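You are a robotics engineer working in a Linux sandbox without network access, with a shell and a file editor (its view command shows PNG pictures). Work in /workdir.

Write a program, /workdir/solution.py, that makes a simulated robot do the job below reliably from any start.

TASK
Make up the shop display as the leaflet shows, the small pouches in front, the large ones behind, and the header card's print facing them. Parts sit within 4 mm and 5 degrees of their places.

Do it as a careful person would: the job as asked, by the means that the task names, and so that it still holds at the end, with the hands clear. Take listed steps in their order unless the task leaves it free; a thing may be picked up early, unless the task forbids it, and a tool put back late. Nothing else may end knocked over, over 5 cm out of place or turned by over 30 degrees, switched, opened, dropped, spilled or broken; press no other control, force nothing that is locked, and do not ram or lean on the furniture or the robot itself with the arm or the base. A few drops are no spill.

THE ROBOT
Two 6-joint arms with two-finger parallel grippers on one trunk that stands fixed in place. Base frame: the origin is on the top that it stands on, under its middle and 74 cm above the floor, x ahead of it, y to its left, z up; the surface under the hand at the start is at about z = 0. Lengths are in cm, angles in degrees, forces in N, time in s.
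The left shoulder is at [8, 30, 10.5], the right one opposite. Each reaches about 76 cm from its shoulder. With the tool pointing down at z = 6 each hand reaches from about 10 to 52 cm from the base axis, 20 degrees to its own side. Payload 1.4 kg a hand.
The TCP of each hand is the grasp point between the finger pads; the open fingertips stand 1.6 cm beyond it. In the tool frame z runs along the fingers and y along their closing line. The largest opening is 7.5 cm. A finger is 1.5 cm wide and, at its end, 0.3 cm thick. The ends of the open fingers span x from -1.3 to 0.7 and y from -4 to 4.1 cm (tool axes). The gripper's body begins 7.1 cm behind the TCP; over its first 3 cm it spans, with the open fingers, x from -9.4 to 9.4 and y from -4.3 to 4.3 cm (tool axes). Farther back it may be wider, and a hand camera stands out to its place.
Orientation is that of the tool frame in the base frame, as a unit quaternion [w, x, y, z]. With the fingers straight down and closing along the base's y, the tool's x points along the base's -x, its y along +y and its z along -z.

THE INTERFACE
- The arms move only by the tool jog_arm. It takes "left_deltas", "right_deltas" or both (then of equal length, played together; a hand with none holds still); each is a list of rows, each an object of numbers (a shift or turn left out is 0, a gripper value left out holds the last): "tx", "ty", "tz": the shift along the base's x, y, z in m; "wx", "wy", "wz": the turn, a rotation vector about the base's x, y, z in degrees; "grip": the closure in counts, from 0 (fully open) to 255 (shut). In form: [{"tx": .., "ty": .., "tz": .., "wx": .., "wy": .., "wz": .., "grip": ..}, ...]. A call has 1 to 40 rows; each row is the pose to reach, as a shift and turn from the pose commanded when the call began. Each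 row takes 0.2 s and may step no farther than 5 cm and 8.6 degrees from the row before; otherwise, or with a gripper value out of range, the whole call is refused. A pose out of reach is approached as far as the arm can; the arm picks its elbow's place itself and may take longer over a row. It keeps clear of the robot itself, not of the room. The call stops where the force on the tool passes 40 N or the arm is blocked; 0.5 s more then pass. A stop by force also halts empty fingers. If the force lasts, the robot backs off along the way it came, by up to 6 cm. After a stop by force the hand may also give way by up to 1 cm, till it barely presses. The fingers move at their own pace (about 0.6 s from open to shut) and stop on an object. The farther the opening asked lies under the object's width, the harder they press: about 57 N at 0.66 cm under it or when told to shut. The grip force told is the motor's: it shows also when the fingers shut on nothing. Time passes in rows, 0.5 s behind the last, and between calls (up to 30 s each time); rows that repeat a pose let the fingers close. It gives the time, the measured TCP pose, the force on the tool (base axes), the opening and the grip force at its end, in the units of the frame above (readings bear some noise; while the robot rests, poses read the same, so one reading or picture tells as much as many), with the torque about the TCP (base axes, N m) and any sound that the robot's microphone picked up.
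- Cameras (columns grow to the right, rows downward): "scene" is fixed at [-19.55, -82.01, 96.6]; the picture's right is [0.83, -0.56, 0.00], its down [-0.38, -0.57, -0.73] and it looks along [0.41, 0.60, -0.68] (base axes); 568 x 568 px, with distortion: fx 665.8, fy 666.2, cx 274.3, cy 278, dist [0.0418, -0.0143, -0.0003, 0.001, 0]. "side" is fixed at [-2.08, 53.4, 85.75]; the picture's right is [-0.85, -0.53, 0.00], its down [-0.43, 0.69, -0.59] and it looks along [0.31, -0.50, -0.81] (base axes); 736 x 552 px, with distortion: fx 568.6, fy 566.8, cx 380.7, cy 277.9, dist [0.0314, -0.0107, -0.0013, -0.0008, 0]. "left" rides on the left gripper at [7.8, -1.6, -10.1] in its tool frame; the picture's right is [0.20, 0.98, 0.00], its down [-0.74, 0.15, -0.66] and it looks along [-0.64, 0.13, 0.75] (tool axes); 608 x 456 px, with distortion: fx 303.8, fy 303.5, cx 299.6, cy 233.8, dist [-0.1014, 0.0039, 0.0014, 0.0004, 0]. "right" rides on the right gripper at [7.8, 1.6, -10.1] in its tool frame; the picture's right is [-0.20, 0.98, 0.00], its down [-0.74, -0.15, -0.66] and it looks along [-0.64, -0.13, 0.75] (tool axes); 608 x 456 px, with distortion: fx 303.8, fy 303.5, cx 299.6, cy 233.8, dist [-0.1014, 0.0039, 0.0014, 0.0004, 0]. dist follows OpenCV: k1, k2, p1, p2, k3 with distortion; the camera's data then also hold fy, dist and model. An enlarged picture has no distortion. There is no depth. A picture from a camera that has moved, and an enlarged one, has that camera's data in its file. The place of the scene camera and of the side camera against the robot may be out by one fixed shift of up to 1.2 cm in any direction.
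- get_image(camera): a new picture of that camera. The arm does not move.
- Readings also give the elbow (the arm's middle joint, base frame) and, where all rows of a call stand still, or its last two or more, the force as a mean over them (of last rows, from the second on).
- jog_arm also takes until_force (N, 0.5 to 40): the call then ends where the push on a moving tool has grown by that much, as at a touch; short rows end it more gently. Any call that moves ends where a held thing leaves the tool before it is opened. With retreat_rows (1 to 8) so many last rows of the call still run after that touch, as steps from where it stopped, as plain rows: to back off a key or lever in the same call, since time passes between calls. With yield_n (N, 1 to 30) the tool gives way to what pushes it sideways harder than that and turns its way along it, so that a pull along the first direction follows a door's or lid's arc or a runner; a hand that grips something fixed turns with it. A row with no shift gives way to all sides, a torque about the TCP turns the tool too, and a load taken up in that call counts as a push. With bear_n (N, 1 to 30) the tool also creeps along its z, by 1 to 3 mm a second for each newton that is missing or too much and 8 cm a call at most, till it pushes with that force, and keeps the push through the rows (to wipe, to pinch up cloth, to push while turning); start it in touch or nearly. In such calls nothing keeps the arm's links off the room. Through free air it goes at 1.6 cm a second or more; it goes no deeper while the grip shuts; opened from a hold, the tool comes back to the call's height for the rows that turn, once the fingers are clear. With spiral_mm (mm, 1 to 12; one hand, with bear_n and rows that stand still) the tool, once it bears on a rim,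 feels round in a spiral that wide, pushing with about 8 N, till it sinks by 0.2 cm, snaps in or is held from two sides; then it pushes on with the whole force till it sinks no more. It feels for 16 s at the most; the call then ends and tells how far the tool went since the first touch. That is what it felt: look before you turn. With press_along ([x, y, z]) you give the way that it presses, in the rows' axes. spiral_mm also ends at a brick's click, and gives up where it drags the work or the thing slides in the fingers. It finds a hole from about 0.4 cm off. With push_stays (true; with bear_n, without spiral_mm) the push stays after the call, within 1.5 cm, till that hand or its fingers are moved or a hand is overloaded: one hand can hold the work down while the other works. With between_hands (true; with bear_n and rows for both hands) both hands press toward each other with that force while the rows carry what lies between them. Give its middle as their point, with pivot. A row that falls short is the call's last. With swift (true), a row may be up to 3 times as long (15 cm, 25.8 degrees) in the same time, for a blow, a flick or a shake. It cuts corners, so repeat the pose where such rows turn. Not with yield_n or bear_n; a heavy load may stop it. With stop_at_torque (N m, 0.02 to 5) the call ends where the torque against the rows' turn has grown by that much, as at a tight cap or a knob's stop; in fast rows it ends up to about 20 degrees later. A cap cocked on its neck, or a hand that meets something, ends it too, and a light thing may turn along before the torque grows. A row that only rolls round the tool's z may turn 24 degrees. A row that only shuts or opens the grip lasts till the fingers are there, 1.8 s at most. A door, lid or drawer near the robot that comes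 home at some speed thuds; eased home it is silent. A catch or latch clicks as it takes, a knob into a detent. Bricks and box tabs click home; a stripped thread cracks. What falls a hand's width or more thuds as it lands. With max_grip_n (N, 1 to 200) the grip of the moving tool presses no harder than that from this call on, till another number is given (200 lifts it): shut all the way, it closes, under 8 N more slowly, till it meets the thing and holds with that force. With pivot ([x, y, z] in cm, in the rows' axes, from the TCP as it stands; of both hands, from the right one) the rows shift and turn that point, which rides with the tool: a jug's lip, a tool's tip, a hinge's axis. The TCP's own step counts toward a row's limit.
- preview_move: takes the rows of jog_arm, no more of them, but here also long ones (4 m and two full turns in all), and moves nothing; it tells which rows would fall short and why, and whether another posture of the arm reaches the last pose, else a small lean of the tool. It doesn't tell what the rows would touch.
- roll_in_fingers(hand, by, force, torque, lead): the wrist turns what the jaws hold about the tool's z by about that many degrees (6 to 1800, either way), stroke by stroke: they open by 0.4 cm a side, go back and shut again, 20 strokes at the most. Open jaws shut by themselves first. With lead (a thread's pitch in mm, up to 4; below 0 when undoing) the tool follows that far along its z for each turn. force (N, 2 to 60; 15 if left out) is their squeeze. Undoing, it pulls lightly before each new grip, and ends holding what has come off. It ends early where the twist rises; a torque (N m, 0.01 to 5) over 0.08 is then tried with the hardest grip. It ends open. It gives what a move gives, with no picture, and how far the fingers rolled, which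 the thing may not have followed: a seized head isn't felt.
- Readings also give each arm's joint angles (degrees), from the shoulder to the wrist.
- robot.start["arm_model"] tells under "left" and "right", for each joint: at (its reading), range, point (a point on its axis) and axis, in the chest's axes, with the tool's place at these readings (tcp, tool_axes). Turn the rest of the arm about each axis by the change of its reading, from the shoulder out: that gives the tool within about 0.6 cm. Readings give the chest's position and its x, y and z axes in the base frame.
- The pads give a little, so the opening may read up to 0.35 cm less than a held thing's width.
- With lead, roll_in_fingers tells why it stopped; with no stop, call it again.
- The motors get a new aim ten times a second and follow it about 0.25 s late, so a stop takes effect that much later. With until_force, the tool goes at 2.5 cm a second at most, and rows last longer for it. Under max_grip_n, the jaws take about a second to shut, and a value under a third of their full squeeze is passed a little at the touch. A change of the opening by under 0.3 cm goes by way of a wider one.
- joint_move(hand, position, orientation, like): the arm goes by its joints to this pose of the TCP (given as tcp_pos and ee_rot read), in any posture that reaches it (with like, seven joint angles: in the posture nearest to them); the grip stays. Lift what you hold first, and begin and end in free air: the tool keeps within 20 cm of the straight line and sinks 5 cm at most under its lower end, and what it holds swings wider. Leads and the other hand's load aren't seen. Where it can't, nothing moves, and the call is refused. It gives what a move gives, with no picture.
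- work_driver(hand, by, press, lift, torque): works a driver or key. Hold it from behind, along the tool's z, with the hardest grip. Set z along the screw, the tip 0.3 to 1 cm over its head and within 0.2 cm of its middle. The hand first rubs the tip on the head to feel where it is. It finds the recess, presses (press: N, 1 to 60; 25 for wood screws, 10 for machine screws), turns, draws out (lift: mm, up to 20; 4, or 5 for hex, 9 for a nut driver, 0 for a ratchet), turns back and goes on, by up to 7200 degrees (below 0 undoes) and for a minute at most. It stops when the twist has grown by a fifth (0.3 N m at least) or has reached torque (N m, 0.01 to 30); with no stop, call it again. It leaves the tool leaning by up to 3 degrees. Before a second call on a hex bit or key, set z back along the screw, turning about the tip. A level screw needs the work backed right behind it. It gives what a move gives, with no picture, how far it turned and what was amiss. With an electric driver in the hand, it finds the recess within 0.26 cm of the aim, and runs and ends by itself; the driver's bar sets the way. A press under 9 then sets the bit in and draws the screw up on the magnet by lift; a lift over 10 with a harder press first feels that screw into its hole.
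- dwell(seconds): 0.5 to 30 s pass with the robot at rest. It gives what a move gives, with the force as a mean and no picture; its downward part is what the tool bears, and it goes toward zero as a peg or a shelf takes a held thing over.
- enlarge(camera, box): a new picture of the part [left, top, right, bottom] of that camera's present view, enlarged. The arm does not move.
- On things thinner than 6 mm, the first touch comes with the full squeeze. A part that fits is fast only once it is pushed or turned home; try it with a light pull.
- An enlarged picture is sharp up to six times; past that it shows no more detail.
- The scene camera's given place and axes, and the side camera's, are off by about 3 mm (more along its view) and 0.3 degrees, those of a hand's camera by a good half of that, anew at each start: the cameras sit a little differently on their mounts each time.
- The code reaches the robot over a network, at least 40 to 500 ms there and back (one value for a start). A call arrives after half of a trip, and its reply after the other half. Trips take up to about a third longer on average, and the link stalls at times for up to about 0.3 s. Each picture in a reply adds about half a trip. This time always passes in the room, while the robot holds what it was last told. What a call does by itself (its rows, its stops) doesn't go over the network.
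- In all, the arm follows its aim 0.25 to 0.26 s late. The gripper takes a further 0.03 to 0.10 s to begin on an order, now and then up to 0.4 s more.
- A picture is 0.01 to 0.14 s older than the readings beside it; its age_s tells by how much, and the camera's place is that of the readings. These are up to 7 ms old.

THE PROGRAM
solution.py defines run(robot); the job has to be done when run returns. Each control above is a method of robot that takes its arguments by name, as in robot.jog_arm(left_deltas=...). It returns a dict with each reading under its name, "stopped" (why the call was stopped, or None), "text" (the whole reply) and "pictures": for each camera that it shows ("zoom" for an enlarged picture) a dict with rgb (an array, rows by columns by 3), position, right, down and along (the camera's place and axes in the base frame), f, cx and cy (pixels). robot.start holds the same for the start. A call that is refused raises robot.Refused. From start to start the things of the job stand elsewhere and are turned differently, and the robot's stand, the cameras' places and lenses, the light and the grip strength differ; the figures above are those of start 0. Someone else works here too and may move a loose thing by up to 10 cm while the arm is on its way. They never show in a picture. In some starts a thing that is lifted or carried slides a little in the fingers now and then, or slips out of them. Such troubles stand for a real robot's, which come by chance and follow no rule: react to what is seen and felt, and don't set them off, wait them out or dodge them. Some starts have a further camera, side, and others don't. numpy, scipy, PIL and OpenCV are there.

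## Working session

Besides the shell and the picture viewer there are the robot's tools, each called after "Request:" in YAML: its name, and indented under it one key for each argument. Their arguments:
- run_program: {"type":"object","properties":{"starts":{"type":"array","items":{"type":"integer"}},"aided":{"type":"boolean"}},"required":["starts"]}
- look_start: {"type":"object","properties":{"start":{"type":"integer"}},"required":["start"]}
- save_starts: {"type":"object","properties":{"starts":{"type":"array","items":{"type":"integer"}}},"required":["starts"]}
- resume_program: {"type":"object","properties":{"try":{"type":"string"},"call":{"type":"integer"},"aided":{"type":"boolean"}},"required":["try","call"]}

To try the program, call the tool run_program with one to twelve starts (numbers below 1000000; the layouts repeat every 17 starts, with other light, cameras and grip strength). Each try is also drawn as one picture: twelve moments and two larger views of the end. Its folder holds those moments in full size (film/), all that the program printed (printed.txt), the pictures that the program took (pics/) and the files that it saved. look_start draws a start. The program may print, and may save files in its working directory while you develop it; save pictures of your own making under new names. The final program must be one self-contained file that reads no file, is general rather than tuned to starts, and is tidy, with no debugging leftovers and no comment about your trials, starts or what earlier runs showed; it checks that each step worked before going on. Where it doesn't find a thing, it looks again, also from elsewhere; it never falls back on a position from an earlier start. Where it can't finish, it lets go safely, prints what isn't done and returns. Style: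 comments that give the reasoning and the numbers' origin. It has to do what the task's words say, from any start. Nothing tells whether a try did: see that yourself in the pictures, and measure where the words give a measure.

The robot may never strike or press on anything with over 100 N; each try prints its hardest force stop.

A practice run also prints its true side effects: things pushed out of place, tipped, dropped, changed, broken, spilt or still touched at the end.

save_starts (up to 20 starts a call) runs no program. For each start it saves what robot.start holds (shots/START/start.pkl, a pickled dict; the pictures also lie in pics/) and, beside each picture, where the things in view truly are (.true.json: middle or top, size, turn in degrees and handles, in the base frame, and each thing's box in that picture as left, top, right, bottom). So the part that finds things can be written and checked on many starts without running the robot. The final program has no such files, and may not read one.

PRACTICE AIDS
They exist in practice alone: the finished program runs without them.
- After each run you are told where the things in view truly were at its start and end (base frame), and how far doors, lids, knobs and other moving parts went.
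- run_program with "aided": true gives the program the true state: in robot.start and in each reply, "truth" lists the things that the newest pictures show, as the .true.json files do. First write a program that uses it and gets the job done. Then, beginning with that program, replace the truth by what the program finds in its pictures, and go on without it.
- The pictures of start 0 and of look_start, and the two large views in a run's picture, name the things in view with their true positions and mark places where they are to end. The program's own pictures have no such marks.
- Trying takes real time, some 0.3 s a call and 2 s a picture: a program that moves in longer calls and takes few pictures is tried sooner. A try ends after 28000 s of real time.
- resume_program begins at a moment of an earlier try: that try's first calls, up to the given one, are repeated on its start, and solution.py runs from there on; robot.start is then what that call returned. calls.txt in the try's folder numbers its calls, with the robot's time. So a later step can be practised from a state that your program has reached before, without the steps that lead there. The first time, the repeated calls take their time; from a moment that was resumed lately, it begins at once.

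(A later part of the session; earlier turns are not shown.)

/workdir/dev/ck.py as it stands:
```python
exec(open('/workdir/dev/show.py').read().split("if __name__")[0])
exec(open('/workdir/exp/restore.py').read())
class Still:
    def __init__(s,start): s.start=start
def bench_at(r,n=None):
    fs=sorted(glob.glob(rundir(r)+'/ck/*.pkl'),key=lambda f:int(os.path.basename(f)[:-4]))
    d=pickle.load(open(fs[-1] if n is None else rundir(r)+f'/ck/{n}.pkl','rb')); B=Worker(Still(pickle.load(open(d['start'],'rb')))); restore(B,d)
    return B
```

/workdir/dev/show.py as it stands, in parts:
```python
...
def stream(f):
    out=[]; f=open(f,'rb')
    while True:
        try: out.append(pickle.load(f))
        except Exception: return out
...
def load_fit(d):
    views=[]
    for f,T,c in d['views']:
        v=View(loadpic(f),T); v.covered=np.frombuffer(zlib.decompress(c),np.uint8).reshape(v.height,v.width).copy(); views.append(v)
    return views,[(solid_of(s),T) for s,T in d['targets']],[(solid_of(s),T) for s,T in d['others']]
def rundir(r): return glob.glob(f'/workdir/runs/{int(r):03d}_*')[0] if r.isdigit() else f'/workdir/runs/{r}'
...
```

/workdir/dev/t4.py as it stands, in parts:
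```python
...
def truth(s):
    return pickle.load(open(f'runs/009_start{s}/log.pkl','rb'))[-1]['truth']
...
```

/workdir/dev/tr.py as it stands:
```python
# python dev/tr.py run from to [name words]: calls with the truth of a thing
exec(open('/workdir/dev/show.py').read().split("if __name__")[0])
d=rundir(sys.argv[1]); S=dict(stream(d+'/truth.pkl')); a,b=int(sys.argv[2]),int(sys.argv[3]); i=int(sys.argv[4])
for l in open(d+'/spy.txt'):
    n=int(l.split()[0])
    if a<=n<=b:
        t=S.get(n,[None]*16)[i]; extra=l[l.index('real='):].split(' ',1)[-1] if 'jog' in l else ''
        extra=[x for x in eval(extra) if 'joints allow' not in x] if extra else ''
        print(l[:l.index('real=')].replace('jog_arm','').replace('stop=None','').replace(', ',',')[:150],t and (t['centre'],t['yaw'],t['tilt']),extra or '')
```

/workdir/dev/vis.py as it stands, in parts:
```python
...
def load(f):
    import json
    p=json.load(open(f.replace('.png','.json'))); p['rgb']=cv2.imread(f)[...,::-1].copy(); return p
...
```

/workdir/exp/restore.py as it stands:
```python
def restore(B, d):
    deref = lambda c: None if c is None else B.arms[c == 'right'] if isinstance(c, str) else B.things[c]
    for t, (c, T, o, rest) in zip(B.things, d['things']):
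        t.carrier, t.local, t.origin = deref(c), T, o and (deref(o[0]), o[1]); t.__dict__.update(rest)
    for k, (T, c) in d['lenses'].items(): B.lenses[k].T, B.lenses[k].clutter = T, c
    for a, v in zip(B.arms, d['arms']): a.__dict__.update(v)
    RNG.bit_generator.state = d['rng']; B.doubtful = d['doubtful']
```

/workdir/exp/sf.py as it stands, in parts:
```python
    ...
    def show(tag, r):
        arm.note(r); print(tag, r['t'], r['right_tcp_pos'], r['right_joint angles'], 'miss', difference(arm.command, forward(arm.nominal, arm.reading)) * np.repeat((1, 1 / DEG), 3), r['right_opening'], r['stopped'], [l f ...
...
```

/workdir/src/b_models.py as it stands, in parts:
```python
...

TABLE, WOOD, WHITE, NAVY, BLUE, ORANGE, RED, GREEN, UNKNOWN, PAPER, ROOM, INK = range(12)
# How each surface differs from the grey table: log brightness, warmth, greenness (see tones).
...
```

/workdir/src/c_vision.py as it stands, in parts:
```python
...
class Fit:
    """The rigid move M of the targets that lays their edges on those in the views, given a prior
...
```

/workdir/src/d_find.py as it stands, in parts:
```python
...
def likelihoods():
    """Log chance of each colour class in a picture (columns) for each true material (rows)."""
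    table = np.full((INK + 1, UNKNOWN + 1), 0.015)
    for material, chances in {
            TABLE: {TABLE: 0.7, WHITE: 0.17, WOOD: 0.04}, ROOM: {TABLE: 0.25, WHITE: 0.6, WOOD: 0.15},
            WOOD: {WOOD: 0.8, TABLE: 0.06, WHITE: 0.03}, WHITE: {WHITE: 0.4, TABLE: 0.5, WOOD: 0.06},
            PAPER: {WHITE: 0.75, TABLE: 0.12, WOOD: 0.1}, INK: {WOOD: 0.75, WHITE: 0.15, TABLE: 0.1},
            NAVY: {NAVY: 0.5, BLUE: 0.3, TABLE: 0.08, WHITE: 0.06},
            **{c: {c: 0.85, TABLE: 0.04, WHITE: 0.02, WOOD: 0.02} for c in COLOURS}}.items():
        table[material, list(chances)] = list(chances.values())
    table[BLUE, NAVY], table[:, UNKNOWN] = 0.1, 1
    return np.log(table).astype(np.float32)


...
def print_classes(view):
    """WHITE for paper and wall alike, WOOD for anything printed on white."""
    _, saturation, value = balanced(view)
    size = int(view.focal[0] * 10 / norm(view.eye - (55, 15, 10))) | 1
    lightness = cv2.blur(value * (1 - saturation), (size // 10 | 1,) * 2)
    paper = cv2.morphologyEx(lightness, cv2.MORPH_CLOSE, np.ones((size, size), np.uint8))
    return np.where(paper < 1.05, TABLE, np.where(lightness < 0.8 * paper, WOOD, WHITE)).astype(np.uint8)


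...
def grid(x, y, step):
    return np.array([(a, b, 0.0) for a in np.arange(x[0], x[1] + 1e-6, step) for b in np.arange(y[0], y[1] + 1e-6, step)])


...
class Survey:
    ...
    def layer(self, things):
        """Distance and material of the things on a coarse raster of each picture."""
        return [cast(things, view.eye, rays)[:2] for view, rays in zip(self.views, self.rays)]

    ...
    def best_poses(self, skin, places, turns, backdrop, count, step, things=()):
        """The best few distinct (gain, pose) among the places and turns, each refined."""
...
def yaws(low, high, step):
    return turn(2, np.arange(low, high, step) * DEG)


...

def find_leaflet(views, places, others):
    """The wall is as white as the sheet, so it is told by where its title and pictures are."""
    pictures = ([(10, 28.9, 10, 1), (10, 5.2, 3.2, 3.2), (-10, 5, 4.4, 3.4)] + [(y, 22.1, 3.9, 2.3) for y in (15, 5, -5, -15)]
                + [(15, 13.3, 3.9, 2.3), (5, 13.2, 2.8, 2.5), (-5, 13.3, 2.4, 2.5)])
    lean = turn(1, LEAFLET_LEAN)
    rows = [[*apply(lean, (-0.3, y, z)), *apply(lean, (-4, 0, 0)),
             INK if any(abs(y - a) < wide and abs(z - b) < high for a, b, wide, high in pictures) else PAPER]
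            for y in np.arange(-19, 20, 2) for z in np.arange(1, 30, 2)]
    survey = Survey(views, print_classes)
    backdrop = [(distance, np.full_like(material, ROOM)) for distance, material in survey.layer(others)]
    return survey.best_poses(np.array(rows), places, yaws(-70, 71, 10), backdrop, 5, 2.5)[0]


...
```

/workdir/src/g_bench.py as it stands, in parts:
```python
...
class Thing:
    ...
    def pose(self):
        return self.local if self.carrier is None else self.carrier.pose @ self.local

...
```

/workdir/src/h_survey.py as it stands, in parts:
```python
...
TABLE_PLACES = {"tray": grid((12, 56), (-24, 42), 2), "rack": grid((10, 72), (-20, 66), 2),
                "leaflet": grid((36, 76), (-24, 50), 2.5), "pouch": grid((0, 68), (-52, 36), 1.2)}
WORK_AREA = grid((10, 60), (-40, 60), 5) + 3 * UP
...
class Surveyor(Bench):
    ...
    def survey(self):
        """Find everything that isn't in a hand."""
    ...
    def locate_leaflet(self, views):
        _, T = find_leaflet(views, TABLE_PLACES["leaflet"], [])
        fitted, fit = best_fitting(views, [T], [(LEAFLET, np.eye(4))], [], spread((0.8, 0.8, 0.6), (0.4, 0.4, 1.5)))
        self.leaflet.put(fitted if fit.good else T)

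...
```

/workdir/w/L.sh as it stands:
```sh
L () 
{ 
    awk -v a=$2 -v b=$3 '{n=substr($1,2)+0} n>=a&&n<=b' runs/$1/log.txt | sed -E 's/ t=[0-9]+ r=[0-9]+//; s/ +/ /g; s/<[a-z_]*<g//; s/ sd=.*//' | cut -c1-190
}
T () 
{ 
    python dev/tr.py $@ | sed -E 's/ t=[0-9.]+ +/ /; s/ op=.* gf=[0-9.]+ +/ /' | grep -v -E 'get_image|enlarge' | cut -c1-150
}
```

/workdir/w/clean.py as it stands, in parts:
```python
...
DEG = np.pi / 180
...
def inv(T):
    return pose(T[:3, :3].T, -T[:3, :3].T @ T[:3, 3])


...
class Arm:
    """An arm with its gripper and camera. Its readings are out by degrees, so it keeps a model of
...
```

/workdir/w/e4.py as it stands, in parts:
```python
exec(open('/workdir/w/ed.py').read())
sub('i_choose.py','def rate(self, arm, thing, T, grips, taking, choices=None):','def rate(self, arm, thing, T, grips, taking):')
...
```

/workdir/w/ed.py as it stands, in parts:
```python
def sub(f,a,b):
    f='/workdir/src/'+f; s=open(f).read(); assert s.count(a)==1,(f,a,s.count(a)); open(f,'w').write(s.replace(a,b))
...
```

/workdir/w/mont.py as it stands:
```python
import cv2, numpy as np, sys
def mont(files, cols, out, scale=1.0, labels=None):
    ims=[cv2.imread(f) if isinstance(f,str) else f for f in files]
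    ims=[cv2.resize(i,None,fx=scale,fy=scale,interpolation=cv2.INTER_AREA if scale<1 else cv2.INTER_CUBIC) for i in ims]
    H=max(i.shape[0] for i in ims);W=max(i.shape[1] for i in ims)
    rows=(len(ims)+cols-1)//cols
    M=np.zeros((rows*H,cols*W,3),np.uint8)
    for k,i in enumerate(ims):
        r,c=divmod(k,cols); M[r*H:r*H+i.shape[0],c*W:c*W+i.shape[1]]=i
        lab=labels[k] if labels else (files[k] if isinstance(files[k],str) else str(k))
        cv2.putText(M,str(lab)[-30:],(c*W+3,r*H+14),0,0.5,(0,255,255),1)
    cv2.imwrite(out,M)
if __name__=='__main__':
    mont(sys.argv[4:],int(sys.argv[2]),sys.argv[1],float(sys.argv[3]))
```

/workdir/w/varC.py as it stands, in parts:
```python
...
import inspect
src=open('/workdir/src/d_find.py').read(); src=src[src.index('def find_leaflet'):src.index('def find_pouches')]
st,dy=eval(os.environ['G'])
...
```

```bash
cd /workdir && cat > w/t.py <<'E'
exec(open('/workdir/w/ed.py').read())
sub('src/d_find.py','''            TABLE: {TABLE: 0.7, WHITE: 0.17, WOOD: 0.04}, ROOM: {TABLE: 0.25, WHITE: 0.6, WOOD: 0.15},
''','''            TABLE: {TABLE: 0.7, WHITE: 0.17, WOOD: 0.04}, ROOM: {WHITE: 0.65, WOOD: 0.35},
''')
sub('src/d_find.py','''            PAPER: {WHITE: 0.75, TABLE: 0.12, WOOD: 0.1}, INK: {WOOD: 0.75, WHITE: 0.15, TABLE: 0.1},
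''','''            PAPER: {WHITE: 0.75, TABLE: 0.12, WOOD: 0.1}, INK: {WOOD: 0.85, WHITE: 0.15},
            BLANK: {WHITE: 0.88, WOOD: 0.12},
''')
sub('src/d_find.py','np.full((INK + 1, UNKNOWN + 1), 0.015)','np.full((BLANK + 1, UNKNOWN + 1), 0.015)')
sub('src/b_models.py','PAPER, ROOM, INK = range(12)','PAPER, ROOM, INK, BLANK = range(13)')
sub('src/d_find.py','''    """WHITE for paper and wall alike, WOOD for anything printed on white."""''','''    """WOOD for what is a fifth darker than its surroundings, as print is in light or shade; else WHITE."""''')
sub('src/d_find.py','''    return np.where(paper < 1.05, TABLE, np.where(lightness < 0.8 * paper, WOOD, WHITE)).astype(np.uint8)''','''    return np.where(lightness < 0.8 * paper, WOOD, WHITE).astype(np.uint8)''')
sub('src/d_find.py','def find_leaflet(views, places, others):','def find_leaflet(views, places):')
sub('src/d_find.py','in pictures) else PAPER]','in pictures) else BLANK]')
sub('src/d_find.py','in survey.layer(others)]\n    return survey.best_poses(np.array(rows), places, yaws(-70, 71, 10), backdrop, 5, 2.5)[0]','in survey.layer([])]\n    return survey.best_poses(np.array(rows), places, yaws(-72, 73, 6), backdrop, 5, 2)[0]')
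sub('src/h_survey.py','grid((36, 76), (-24, 50), 2.5)','grid((36, 76), (-24, 50), 1.5)')
E
cat w/ed.py; python w/t.py; sed -i 's/^LEAF=.*/&\nif 0: pass/' dev/l2.py; sed -i 's/TABLE_PLACES\["leaflet"\], \[\])/TABLE_PLACES["leaflet"])/' src/h_survey.py; (unset VAR; time python dev/l2.py 151 $(seq 400 449) 453 457 465 470 473 480 490); python -c "
import numpy as np
r=np.load('w/l2.npy')
for d in (0,1):
    s=r[r[:,2]==d]; print(np.percentile(s[:,5],[0,5,10,25,50]),np.percentile(s[:,6],[50,90,97,100]))
"
```

```text
def sub(f,a,b):
    f='/workdir/src/'+f; s=open(f).read(); assert s.count(a)==1,(f,a,s.count(a)); open(f,'w').write(s.replace(a,b))
def cut(f,a,b,new):
    f='/workdir/src/'+f; s=open(f).read(); assert s.count(a)==1,(f,a,s.count(a)); i=s.index(a); j=len(s) if b is None else s.index(b,i); open(f,'w').write(s[:i]+new+s[j:])
[163.47539783 172.42717803 200.59515595 265.65776819 314.82662946] [24.09720463 57.18645915 77.12095225 84.1672231 ]
[-99.         -99.         -99.         -99.         144.57928854] [38.54893172 52.78230174 55.35776097 60.26396453]Traceback (most recent call last):
  File "/workdir/w/t.py", line 2, in <module>
    sub('src/d_find.py','''            TABLE: {TABLE: 0.7, WHITE: 0.17, WOOD: 0.04}, ROOM: {TABLE: 0.25, WHITE: 0.6, WOOD: 0.15},
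    ~~~^^^^^^^^^^^^^^^^^^^^^^^^^^^^^^^^^^^^^^^^^^^^^^^^^^^^^^^^^^^^^^^^^^^^^^^^^^^^^^^^^^^^^^^^^^^^^^^^^^^^^^^^^^^^^^^^^^^^^^^^^^
    ''','''            TABLE: {TABLE: 0.7, WHITE: 0.17, WOOD: 0.04}, ROOM: {WHITE: 0.65, WOOD: 0.35},
    ^^^^^^^^^^^^^^^^^^^^^^^^^^^^^^^^^^^^^^^^^^^^^^^^^^^^^^^^^^^^^^^^^^^^^^^^^^^^^^^^^^^^^^^^^^^^^^^^^
    ''')
    ^^^^
  File "<string>", line 2, in sub
FileNotFoundError: [Errno 2] No such file or directory: '/workdir/src/src/d_find.py'
multiprocessing.pool.RemoteTraceback: 
"""
Traceback (most recent call last):
  File "/workdir/dev/l2.py", line 14, in one
    try: H.locate_leaflet(views)
         ~~~~~~~~~~~~~~~~^^^^^^^
  File "/workdir/src/h_survey.py", line 57, in locate_leaflet
    _, T = find_leaflet(views, TABLE_PLACES["leaflet"])
           ~~~~~~~~~~~~^^^^^^^^^^^^^^^^^^^^^^^^^^^^^^^^
TypeError: find_leaflet() missing 1 required positional argument: 'others'
"""

The above exception was the direct cause of the following exception:

Traceback (most recent call last):
  File "/workdir/dev/l2.py", line 24, in <module>
    with Pool(2) as p: rs=p.starmap(one,[(n,d) for n in ns for d in (0,1)])
                          ~~~~~~~~~^^^^^^^^^^^^^^^^^^^^^^^^^^^^^^^^^^^^^^^^
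TypeError: find_leaflet() missing 1 required positional argument: 'others'

real	0m2.782s
user	0m3.945s
sys	0m0.397s
```

```bash
cd /workdir && . w/L.sh; L 024_start157 8 200 | grep -v -E 'settle|^.* > (overview|locate)' | cut -c1-150 | head -90
```

```text
[8] fit#17 register TRAY views=1 share=0.68 worst=0.62 n=302 x=[ 0.46 0.43 0.46 -1.48 -2.05 -1.9 ]
[8] fit#18 register TRAY views=1 share=0.67 worst=0.61 n=300 x=[ 0. 0.01 0.01 -0.02 0.01 0. ]
[8] fit#19 calibrate<g<survey TRAY views=1 share=0.41 worst=0.33 n=250 x=[ 0.01 0.03 -0.02 0. -0. 0.01]
[10] fit#20 register TRAY views=1 share=0.79 worst=0.74 n=286 x=[ 0.1 0.33 0.1 -0.16 -0.08 0.17]
[10] fit#21 register TRAY views=1 share=0.78 worst=0.73 n=283 x=[-0. 0.01 -0. -0.02 0. 0.01]
[10] fit#22 calibrate<g<survey TRAY views=1 share=0.47 worst=0.32 n=206 x=[-0. 0. 0. 0. -0.01 -0.01]
[12] fit#23 register TRAY views=1 share=0.79 worst=0.75 n=299 x=[-0.1 -0.04 -0.07 -0.41 -0.01 -0.2 ]
[12] fit#24 register TRAY views=1 share=0.78 worst=0.74 n=295 x=[ 0. 0.01 -0.01 -0.02 -0. -0.01]
[12] fit#25 calibrate<g<survey TRAY views=1 share=0.49 worst=0.37 n=219 x=[ 0. 0. 0. -0. -0. 0.01]
[15] fit#26 register TRAY views=1 share=0.79 worst=0.65 n=358 x=[ 0.19 0.25 -0.11 -0.15 0.25 0.09]
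[15] fit#27 register TRAY views=1 share=0.80 worst=0.67 n=359 x=[ 0. 0.02 -0.01 -0.04 -0. 0. ]
[15] fit#28 calibrate<g<survey TRAY views=1 share=0.55 worst=0.51 n=195 x=[ 0. 0.01 -0.01 0.01 -0. -0. ]
[17] fit#29 register TRAY views=1 share=0.84 worst=0.82 n=442 x=[-0.09 -0.06 -0.03 -0.16 0.04 -0.18]
[17] fit#30 register TRAY views=1 share=0.85 worst=0.82 n=444 x=[-0.02 0. -0.01 0. -0.03 -0.03]
[17] fit#31 calibrate<g<survey TRAY views=1 share=0.43 worst=0.36 n=320 x=[ 0. 0.02 0. 0. -0.01 -0. ]
[19] fit#32 register TRAY views=1 share=0.79 worst=0.59 n=277 x=[ 0.05 -0. 0.04 -0.05 0.29 -0.1 ]
[19] fit#33 register TRAY views=1 share=0.80 worst=0.61 n=279 x=[ 0.03 -0. 0.03 0.04 0.09 -0.04]
[19] fit#34 calibrate<g<survey TRAY views=1 share=0.44 worst=0.31 n=116 x=[ 0.01 0.01 -0.01 0.01 0.02 0.01]
[21] fit#35 register TRAY views=1 share=0.68 worst=0.62 n=307 x=[ 0. -0.08 0.04 0.07 -0.04 -0.06]
[21] fit#36 register TRAY views=1 share=0.68 worst=0.63 n=310 x=[ 0. -0.02 0. 0.02 0.01 0.01]
[21] fit#37 calibrate<g<survey TRAY views=1 share=0.50 worst=0.40 n=285 x=[ 0. 0.02 -0.01 0. -0. -0.01]
[23] fit#38 register TRAY views=1 share=0.78 worst=0.73 n=279 x=[-0.02 0.08 0.02 0.02 -0.12 0.16]
[23] fit#39 register TRAY views=1 share=0.79 worst=0.74 n=282 x=[-0.02 0.01 -0.01 -0.03 -0.04 0.03]
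[23] fit#40 calibrate<g<survey TRAY views=1 share=0.47 worst=0.32 n=206 x=[ 0. 0. -0.01 0.02 -0.01 -0.01]
[24] > glance
[25] news 0
[25] > calibrate right
[28] fit#41 register TRAY views=1 share=0.42 worst=0.34 n=180 x=[-0.33 1.34 -0.41 6.97 -3.74 1.97]
[28] fit#42 register TRAY views=1 share=0.19 worst=0.15 n=86 x=[-0. 0.23 0.34 1.25 -0.21 0.21]
[30] fit#43 register TRAY views=1 share=0.40 worst=0.33 n=171 x=[ 0.02 1.1 0.12 6.43 -3.55 2.22]
[30] fit#44 register TRAY views=1 share=0.15 worst=0.12 n=70 x=[-0.02 0.21 0.32 1.2 -0.11 0.17]
[32] fit#45 register TRAY views=1 share=0.43 worst=0.35 n=182 x=[-0.14 1.22 -0.19 6.74 -3.6 2.1 ]
[32] fit#46 register TRAY views=1 share=0.17 worst=0.15 n=79 x=[-0.02 0.24 0.33 1.25 -0.12 0.17]
[34] fit#47 register TRAY views=1 share=0.42 worst=0.33 n=180 x=[-0.07 1.19 -0.09 6.62 -3.58 2.17]
[34] fit#48 register TRAY views=1 share=0.17 worst=0.14 n=79 x=[-0.02 0.22 0.34 1.25 -0.09 0.12]
[36] fit#49 register TRAY views=1 share=0.42 worst=0.34 n=180 x=[ 0.03 1.1 0.08 6.47 -3.54 2.22]
[36] fit#50 register TRAY views=1 share=0.14 worst=0.12 n=63 x=[-0.02 0.23 0.3 1.16 -0.06 0.11]
[38] fit#51 register TRAY views=1 share=0.42 worst=0.34 n=179 x=[ 0.03 1.08 0.11 6.45 -3.54 2.19]
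[38] fit#52 register TRAY views=1 share=0.15 worst=0.14 n=70 x=[-0.02 0.22 0.28 1.12 0.07 0.06]
[40] fit#53 register TRAY views=1 share=0.42 worst=0.33 n=179 x=[ 0.02 1.13 0.06 6.47 -3.54 2.23]
[40] fit#54 register TRAY views=1 share=0.16 worst=0.13 n=72 x=[-0.01 0.22 0.35 1.24 -0.11 0.11]
[42] fit#55 register TRAY views=1 share=0.42 worst=0.33 n=179 x=[-0.1 1.2 -0.14 6.7 -3.6 2.13]
[42] fit#56 register TRAY views=1 share=0.16 worst=0.13 n=73 x=[-0.02 0.19 0.33 1.2 -0.08 0.07]
[44] fit#57 register TRAY views=1 share=0.42 worst=0.34 n=179 x=[ 0.02 1.1 0.09 6.47 -3.54 2.2 ]
[44] fit#58 register TRAY views=1 share=0.16 worst=0.13 n=71 x=[-0.02 0.21 0.31 1.17 -0.01 0.09]
[46] fit#59 register TRAY views=1 share=0.42 worst=0.34 n=181 x=[-0.09 1.21 -0.13 6.69 -3.59 2.15]
[46] fit#60 register TRAY views=1 share=0.15 worst=0.12 n=67 x=[-0.02 0.23 0.32 1.17 -0.01 0.08]
[48] fit#61 register TRAY views=1 share=0.41 worst=0.34 n=177 x=[ 0.03 1.11 0.09 6.46 -3.53 2.23]
[48] fit#62 register TRAY views=1 share=0.16 worst=0.13 n=74 x=[-0.02 0.23 0.33 1.23 -0.13 0.17]
[50] fit#63 register TRAY views=1 share=0.42 worst=0.34 n=179 x=[ 0.04 1.14 0.05 6.49 -3.52 2.27]
[50] fit#64 register TRAY views=1 share=0.17 worst=0.14 n=77 x=[-0.01 0.21 0.34 1.24 -0.17 0.16]
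[52] fit#65 register TRAY views=1 share=0.42 worst=0.34 n=178 x=[ 0.02 1.1 0.1 6.47 -3.54 2.2 ]
[52] fit#66 register TRAY views=1 share=0.15 worst=0.13 n=69 x=[-0.01 0.21 0.31 1.2 -0.14 0.14]
[54] fit#67 register TRAY views=1 share=0.43 worst=0.34 n=182 x=[-0.11 1.19 -0.14 6.7 -3.61 2.12]
[54] fit#68 register TRAY views=1 share=0.16 worst=0.13 n=72 x=[-0.01 0.2 0.33 1.23 -0.13 0.14]
[54] !! calibrate Surprise("the right hand's camera doesn't find the tray") 
[54] > get_clear
[56] > survey
[62] fit#80 register TRAY views=1 share=0.96 worst=0.94 n=593 x=[ 0.03 -0.03 -0.02 0.02 0.02 -0. ]
[62] news 21
[62] > calibrate right
[65] fit#91 register TRAY views=1 share=0.42 worst=0.37 n=150 x=[ 0.04 0.95 -0.05 7.56 -2.13 2.57]
[65] fit#92 register TRAY views=1 share=0.13 worst=0.12 n=55 x=[-0.1 -0.07 -0.09 -0.43 0.37 0.26]
[67] fit#93 register TRAY views=1 share=0.43 worst=0.37 n=154 x=[ 0.09 0.93 -0.05 7.6 -2.06 2.59]
[67] fit#94 register TRAY views=1 share=0.14 worst=0.12 n=58 x=[-0.12 -0.12 -0.07 -0.46 0.42 0.27]
[69] fit#95 register TRAY views=1 share=0.39 worst=0.35 n=139 x=[-0.07 1.73 -0.46 7.82 -3.12 2.26]
[69] fit#96 register TRAY views=1 share=0.12 worst=0.11 n=49 x=[-0.16 0.03 0.01 -0.04 0.43 0.4 ]
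[71] fit#97 register TRAY views=1 share=0.37 worst=0.33 n=134 x=[-0.13 1.76 -0.48 7.75 -3.16 2.24]
[71] fit#98 register TRAY views=1 share=0.13 worst=0.13 n=56 x=[-0.12 -0. -0.04 -0.08 0.47 0.3 ]
[73] fit#99 register TRAY views=1 share=0.30 worst=0.25 n=110 x=[ 0.53 1.47 -0.12 7.55 -2.14 1.54]
[73] fit#100 register TRAY views=1 share=0.13 worst=0.12 n=54 x=[-0.12 0.04 -0.03 -0.04 0.45 0.32]
[75] fit#101 register TRAY views=1 share=0.39 worst=0.36 n=146 x=[ 1.22 0.73 -0.6 8.45 -2.3 3.24]
[75] fit#102 register TRAY views=1 share=0.13 worst=0.13 n=55 x=[-0.12 0.03 -0.01 -0.03 0.45 0.32]
[77] fit#103 register TRAY views=1 share=0.38 worst=0.37 n=142 x=[ 0.89 0.77 -0.71 8.57 -2.66 2.82]
[77] fit#104 register TRAY views=1 share=0.14 worst=0.13 n=59 x=[-0.12 -0.04 -0.05 -0.12 0.4 0.3 ]
[79] fit#105 register TRAY views=1 share=0.38 worst=0.34 n=137 x=[-0.15 1.76 -0.47 7.75 -3.16 2.22]
[79] fit#106 register TRAY views=1 share=0.13 worst=0.12 n=54 x=[-0.12 0.01 -0.03 -0.04 0.5 0.28]
[81] fit#107 register TRAY views=1 share=0.39 worst=0.32 n=141 x=[-0.01 1.44 0.14 7.1 -3.12 2.32]
[81] fit#108 register TRAY views=1 share=0.12 worst=0.11 n=50 x=[-0.11 0.02 -0.01 -0.06 0.36 0.32]
[83] fit#109 register TRAY views=1 share=0.40 worst=0.33 n=144 x=[ 0.01 1.44 0.14 7.11 -3.11 2.36]
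[83] fit#110 register TRAY views=1 share=0.13 worst=0.12 n=54 x=[-0.12 0.03 -0.04 -0.07 0.43 0.37]
[85] fit#111 register TRAY views=1 share=0.39 worst=0.37 n=143 x=[ 0.83 0.79 -0.75 8.61 -2.76 2.72]
[85] fit#112 register TRAY views=1 share=0.12 worst=0.12 n=52 x=[-0.11 0.01 -0.02 -0.07 0.38 0.35]
[87] fit#113 register TRAY views=1 share=0.38 worst=0.35 n=140 x=[ 0.84 0.82 -0.77 8.63 -2.76 2.68]
[87] fit#114 register TRAY views=1 share=0.12 worst=0.11 n=49 x=[-0.12 0.02 -0.02 -0.05 0.41 0.35]
[89] fit#115 register TRAY views=1 share=0.38 worst=0.36 n=141 x=[ 0.99 0.78 -0.7 8.57 -2.57 2.9 ]
[89] fit#116 register TRAY views=1 share=0.14 worst=0.13 n=58 x=[-0.13 -0.02 -0.05 -0.14 0.43 0.34]
[91] fit#117 register TRAY views=1 share=0.40 worst=0.32 n=143 x=[ 0.08 1.43 0.16 7.09 -3.04 2.44]
[91] fit#118 register TRAY views=1 share=0.12 worst=0.11 n=50 x=[-0.12 0.01 -0.01 -0.04 0.39 0.3 ]
[91] !! calibrate Surprise("the right hand's camera doesn't find the tray") 
```

```bash
cd /workdir && sed -i "s#'src/#'#" w/t.py && sed -i '$d' w/t.py && echo "sub('h_survey.py','grid((36, 76), (-24, 50), 2.5)','grid((36, 76), (-24, 50), 1.5)')" >> w/t.py && python w/t.py && (unset VAR; nohup python dev/l2.py 151 $(seq 400 499) > w/l2.out 2>&1 &) ; cat dev/show.py; . w/L.sh; L 024_start157 156 200 | grep -E 'register TRAY|>' | cut -c1-150 | head -24; python dev/show.py 024_start157 1 41 91
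```

```text
# python dev/show.py run k idx... : overlays of logged fits
exec(open('/workdir/dev/lib.py').read())
import zlib
def stream(f):
    out=[]; f=open(f,'rb')
    while True:
        try: out.append(pickle.load(f))
        except Exception: return out
def solid_of(s): return globals()[s] if isinstance(s,str) else make_pouch(*s)
def load_fit(d):
    views=[]
    for f,T,c in d['views']:
        v=View(loadpic(f),T); v.covered=np.frombuffer(zlib.decompress(c),np.uint8).reshape(v.height,v.width).copy(); views.append(v)
    return views,[(solid_of(s),T) for s,T in d['targets']],[(solid_of(s),T) for s,T in d['others']]
def rundir(r): return glob.glob(f'/workdir/runs/{int(r):03d}_*')[0] if r.isdigit() else f'/workdir/runs/{r}'
if __name__=='__main__':
    F=stream(rundir(sys.argv[1])+'/fits.pkl'); k=float(sys.argv[2]); ims=[]
    for i in sys.argv[3:]:
        d=F[int(i)]; views,t,o=load_fit(d)
        for v in views:
            im=draw(v,moved(d['M'],t),o,k); cv2.putText(im,f"#{i} {d['share']:.2f}",(5,20),0,.6,(0,255,255),2); ims.append(im)
    mont(ims,min(len(ims),2 if len(ims)<5 else 3),'/workdir/w/o.png',1)
[157] > survey
[158] > overview
[162] > locate_leaflet 
[162] > locate_tray 
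[163] fit#226 register TRAY views=1 share=0.96 worst=0.94 n=596 x=[ 0.01 -0.01 0.01 0. 0.01 -0. ]
[163] > locate_rack 
[163] > locate_pouches 
[163] > calibrate right
[166] fit#237 register TRAY views=1 share=0.42 worst=0.32 n=159 x=[-0.26 1.15 -0.48 6.94 -4.06 2.07]
[166] fit#238 register TRAY views=1 share=0.16 worst=0.15 n=65 x=[ 0.02 0.24 0.26 1.15 -0.13 0.04]
[168] fit#239 register TRAY views=1 share=0.42 worst=0.33 n=158 x=[-0.47 1.25 -0.59 7.1 -4.21 1.92]
[168] fit#240 register TRAY views=1 share=0.15 worst=0.13 n=61 x=[-0.02 0.2 0.23 0.93 0.16 -0.01]
[170] fit#241 register TRAY views=1 share=0.42 worst=0.33 n=156 x=[-0.36 1.24 -0.48 6.98 -4.09 2.07]
[170] fit#242 register TRAY views=1 share=0.16 worst=0.15 n=63 x=[-0.03 0.21 0.24 0.94 0.17 0.03]
[172] fit#243 register TRAY views=1 share=0.76 worst=0.74 n=278 x=[ 0.1 1.86 0.12 6.05 -3.63 2.58]
[172] fit#244 register TRAY views=1 share=0.80 worst=0.77 n=274 x=[ 0.01 0. 0.01 -0.02 0.01 0.02]
[174] fit#246 register TRAY views=1 share=0.80 worst=0.74 n=343 x=[ 0.4 0.04 0.32 0.14 0.14 -0.18]
[174] fit#247 register TRAY views=1 share=0.80 worst=0.74 n=342 x=[ 0.01 0. 0. 0. 0.02 -0.01]
[176] fit#249 register TRAY views=1 share=0.83 worst=0.77 n=350 x=[ 0.26 0.01 -0.05 0.15 -0.09 0.01]
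[176] fit#250 register TRAY views=1 share=0.83 worst=0.77 n=350 x=[ 0.03 -0. -0.02 0.03 0.03 0.02]
[178] fit#252 register TRAY views=1 share=0.83 worst=0.81 n=324 x=[0.02 0.05 0.07 0.07 0.07 0.06]
[178] fit#253 register TRAY views=1 share=0.83 worst=0.81 n=325 x=[ 0. -0. 0.01 -0.01 0.02 0. ]
[180] fit#255 register TRAY views=1 share=0.80 worst=0.77 n=319 x=[ 0.08 0. -0.1 0.04 0.05 0.14]
[180] fit#256 register TRAY views=1 share=0.80 worst=0.77 n=321 x=[ 0.03 0.01 -0.03 0.03 0.03 0.05]
```

View /workdir/w/o.png

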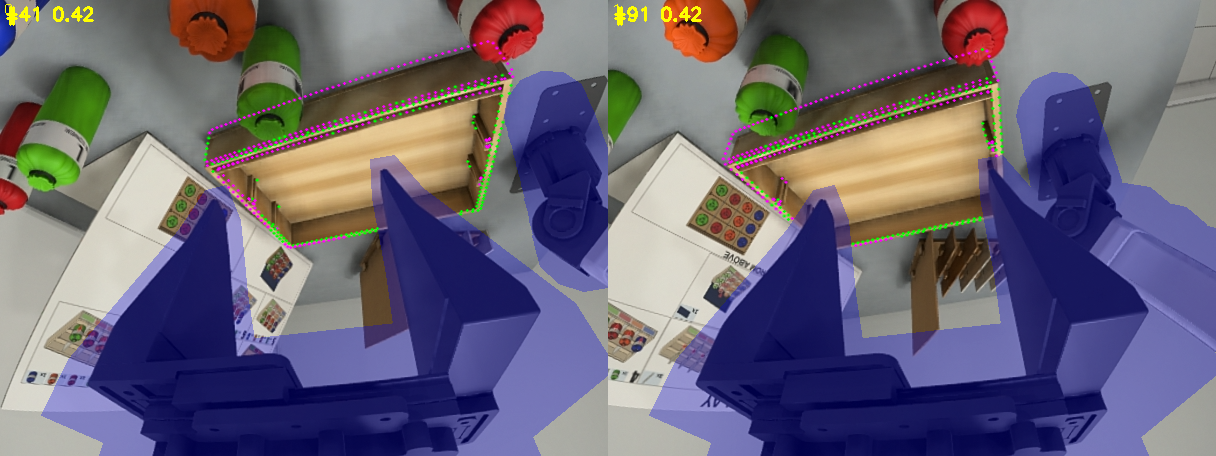

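```bash
cd /workdir && cat > w/t.py <<'E'
exec(open('/workdir/dev/show.py').read().split("if __name__")[0])
F=stream(rundir('024_start157')+'/fits.pkl')
idx=[i for i,d in enumerate(F) if d['who'][:2]==['register','calibrate'] and d['cov'][3,3]>(1*DEG)**2 and d['share']<.5][::3]
for scales in ((1,),(0.3,),(0.1,),(0.3,0.1)):
    out=[]
    for i in idx:
        d=F[i]; (v,),t,o=load_fit(d); v.T=inv(d['M'])@v.T
        for k in scales:
            f=Fit([v],t,o,v.eye,d['cov']*k); v.T=inv(f.M)@v.T
        f=Fit([v],t,o,v.eye,9*Arm.REST); out.append(f.share)
    print(scales,np.round(out,2))
E
python w/t.py; . w/L.sh; L 024_start152 410 470 | grep -v settle | cut -c1-150 | head -70
```

```text
(1,) [0.74 0.73 0.73 0.73 0.72 0.76 0.71 0.72 0.72 0.71 0.75 0.74 0.73 0.75 0.74]
(0.3,) [0.74 0.74 0.74 0.73 0.73 0.77 0.72 0.72 0.73 0.72 0.77 0.73 0.73 0.73 0.72]
(0.1,) [0.73 0.73 0.74 0.74 0.73 0.77 0.74 0.73 0.55 0.7  0.77 0.69 0.69 0.69 0.71]
(0.3, 0.1) [0.74 0.73 0.74 0.74 0.73 0.79 0.72 0.72 0.71 0.71 0.78 0.74 0.73 0.75 0.73]
[413] fit#329 fitted<measure<measure (7.1, 5) views=1 share=0.96 worst=0.83 n=44 x=[0. 0.02 0. 0.01 0.03 0. ]
[413] fit#330 fitted<measure<measure (7.1, 5) views=1 share=0.96 worst=0.83 n=44 x=[ 0.01 0.01 -0.01 0.04 0.13 0. ]
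[413] MEASURED small orange pouch True [ 0. 0. -0. -0.01 0.03 -0. ]
[414] > let_go small orange pouch 
[417] CHECKPOINT 417
[417] === MOVE small orange pouch
[417] > move small orange pouch
[417] > plan small orange pouch
[417] > make_room small orange pouch Plan(2.4 left grip=[0. 0. 5.1] 0 + [345. 0.] [45. 0.] None)
[417] > give_way right 1.50
[419] > fetch small orange pouch Plan(2.4 left grip=[0. 0. 5.1] 0 + [345. 0.] [45. 0.] None)
[422] > glance
[423] news 22
[423] !! glance Surprise('something has been moved') 
[423] > get_clear
[425] > survey
[427] > overview
[430] > locate_leaflet 
[430] > locate_tray 
[431] fit#342 register TRAY views=1 share=0.91 worst=0.85 n=1122 x=[ 0. -0.03 -0.01 0.02 0. -0. ]
[431] > locate_rack 
[431] > locate_pouches 
[431] news 37
[431] > complete 
[433] > locate_pouches 
[435] > locate_pouches 
[437] > locate_pouches 
[437] CHECKPOINT 437
[437] === MOVE small orange pouch
[437] > move small orange pouch
[437] > plan small orange pouch
[437] !! plan Trouble('no hand can bring the small orange pouch to its place') 
[437] > get_clear
[439] CHECKPOINT 439
[439] === MOVE small orange pouch
[439] > move small orange pouch
[439] > plan small orange pouch
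[439] !! plan Trouble('no hand can bring the small orange pouch to its place') 
[439] > get_clear
[441] > survey
[443] > overview
[446] > locate_leaflet 
[446] > locate_tray 
[447] fit#369 register TRAY views=1 share=0.92 worst=0.86 n=1129 x=[-0. -0.01 -0.01 0.01 -0. -0. ]
[447] > locate_rack 
[447] > locate_pouches 
[447] > locate_fallen small orange pouch 35
[448] fit#385 locate_fallen<g<locate_pouches (7.1, 5) views=3 share=0.00 worst=0.00 n=0 x=[0. 0. 0. 0. 0. 0.]
[448] news 21
[448] > complete 
[450] > locate_pouches 
[450] > locate_fallen small orange pouch 35
[452] > locate_pouches 
[452] > locate_fallen small orange pouch 44.08
[454] > locate_pouches 
[454] > locate_fallen small orange pouch 117.98
[454] CHECKPOINT 454
[454] === MOVE small orange pouch
[454] > move small orange pouch
[454] > plan small orange pouch
[454] > make_room small orange pouch Plan(2.6 left grip=[0. 0. 5.1] 0 + [30. 0.] [45. 0.] None)
[454] > give_way right 1.50
[456] > fetch small orange pouch Plan(2.6 left grip=[0. 0. 5.1] 0 + [30. 0.] [45. 0.] None)
[458] > glance
[459] news 2
[460] fit#386 sight (7.1, 5) views=1 share=0.93 worst=0.85 n=50 x=[-0.29 0.25 -0.02 -0.08 0.03 0. ]
[460] fit#387 sight (8.9, 5) views=1 share=0.36 worst=0.24 n=20 x=[-0.6 -0.11 -0.04 0.01 -0.01 -0. ]
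[460] fit#388 sight (10.7, 5) views=1 share=0.26 worst=0.23 n=14 x=[-0.29 0.24 -0. 0.01 -0.02 -0. ]
[465] > give_way right 0.30
[466] > bring small orange pouch Plan(2.6 left grip=[0. 0. 5.1] 0 + [30. 0.] [45. 0.] None)
```

```bash
cd /workdir && cat > w/t.py <<'E'
exec(open('/workdir/dev/ck.py').read())
tr=dict(stream(rundir('024_start152')+'/truth.pkl'))
for n in (417,437,454):
    B=bench_at('024_start152',n); t=tr[max(k for k in tr if k<=n)]
    print(n,[(p.name[:3]+p.name.split()[1][0],p.pose[:3,3].round(1).tolist() if p.known else None) for p in B.pouches if not p.placed])
print([(x['name'][:3]+x['name'].split()[1][0],x['centre']) for x in t[7:]])
E
python w/t.py; ls runs/024_start152/my | grep -E '^04[2-5].*png' | tr '\n' ' '; cd runs/024_start152/my; python /workdir/w/mont.py /workdir/w/o.png 3 0.9 0423_scene.png 0430_scene.png 0433_*.png 0435_*.png 0437_*.png 0454_*.png
```

```text
417 [('smao', [9.9, 4.0, 0.1]), ('smar', [21.6, -6.7, 0.0]), ('smag', [11.4, -9.7, 0.0]), ('medb', [30.9, -26.5, 0.0]), ('medo', [31.2, -7.0, 0.0]), ('medr', [48.0, -23.5, 0.0]), ('medg', [40.5, -6.1, 0.0]), ('larb', [38.4, -16.0, 0.0]), ('laro', [57.0, -16.3, 0.0]), ('larr', [46.8, -5.5, 0.0]), ('larg', [56.7, -7.9, 0.0])]
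437 [('smao', [55.2, 11.0, 0.0]), ('smar', [21.6, -6.7, 0.0]), ('smag', [11.1, -10.0, 0.0]), ('medb', [30.9, -26.5, 0.0]), ('medo', [31.2, -6.7, 0.0]), ('medr', [48.3, -23.2, 0.0]), ('medg', [40.5, -6.1, 0.0]), ('larb', [38.4, -16.0, 0.0]), ('laro', [57.0, -16.3, 0.0]), ('larr', [46.8, -5.2, 0.0]), ('larg', [57.0, -7.6, 0.0])]
454 [('smao', [10.2, 3.8, 0.0]), ('smar', [21.6, -6.7, 0.0]), ('smag', [11.1, -10.0, 0.0]), ('medb', [31.2, -26.5, 0.0]), ('medo', [31.2, -7.0, 0.0]), ('medr', [48.3, -23.5, 0.0]), ('medg', [40.5, -6.4, 0.0]), ('larb', [38.4, -16.0, 0.0]), ('laro', [57.3, -16.0, 0.0]), ('larr', [46.8, -5.5, 0.0]), ('larg', [56.7, -7.9, 0.0])]
[('smab', [39.5, 21.2, 4.2]), ('smao', [11.3, 3.9, 3.6]), ('smar', [22.6, -6.9, 3.6]), ('smag', [12.4, -10.0, 3.6]), ('medb', [31.9, -26.7, 4.5]), ('medo', [32.3, -7.1, 4.5]), ('medr', [48.9, -23.6, 4.5]), ('medg', [41.3, -6.6, 4.5]), ('larb', [39.3, -16.4, 5.4])]
0423_scene.png 0426_left.png 0427_right.png 0430_scene.png 0431_zoom.png 0433_right.png 0435_right.png 0437_right.png 0442_left.png 0443_right.png 0446_scene.png 0447_zoom.png 0448_zoom.png 0450_right.png 0452_right.png 0454_left.png 0459_scene.png 
```

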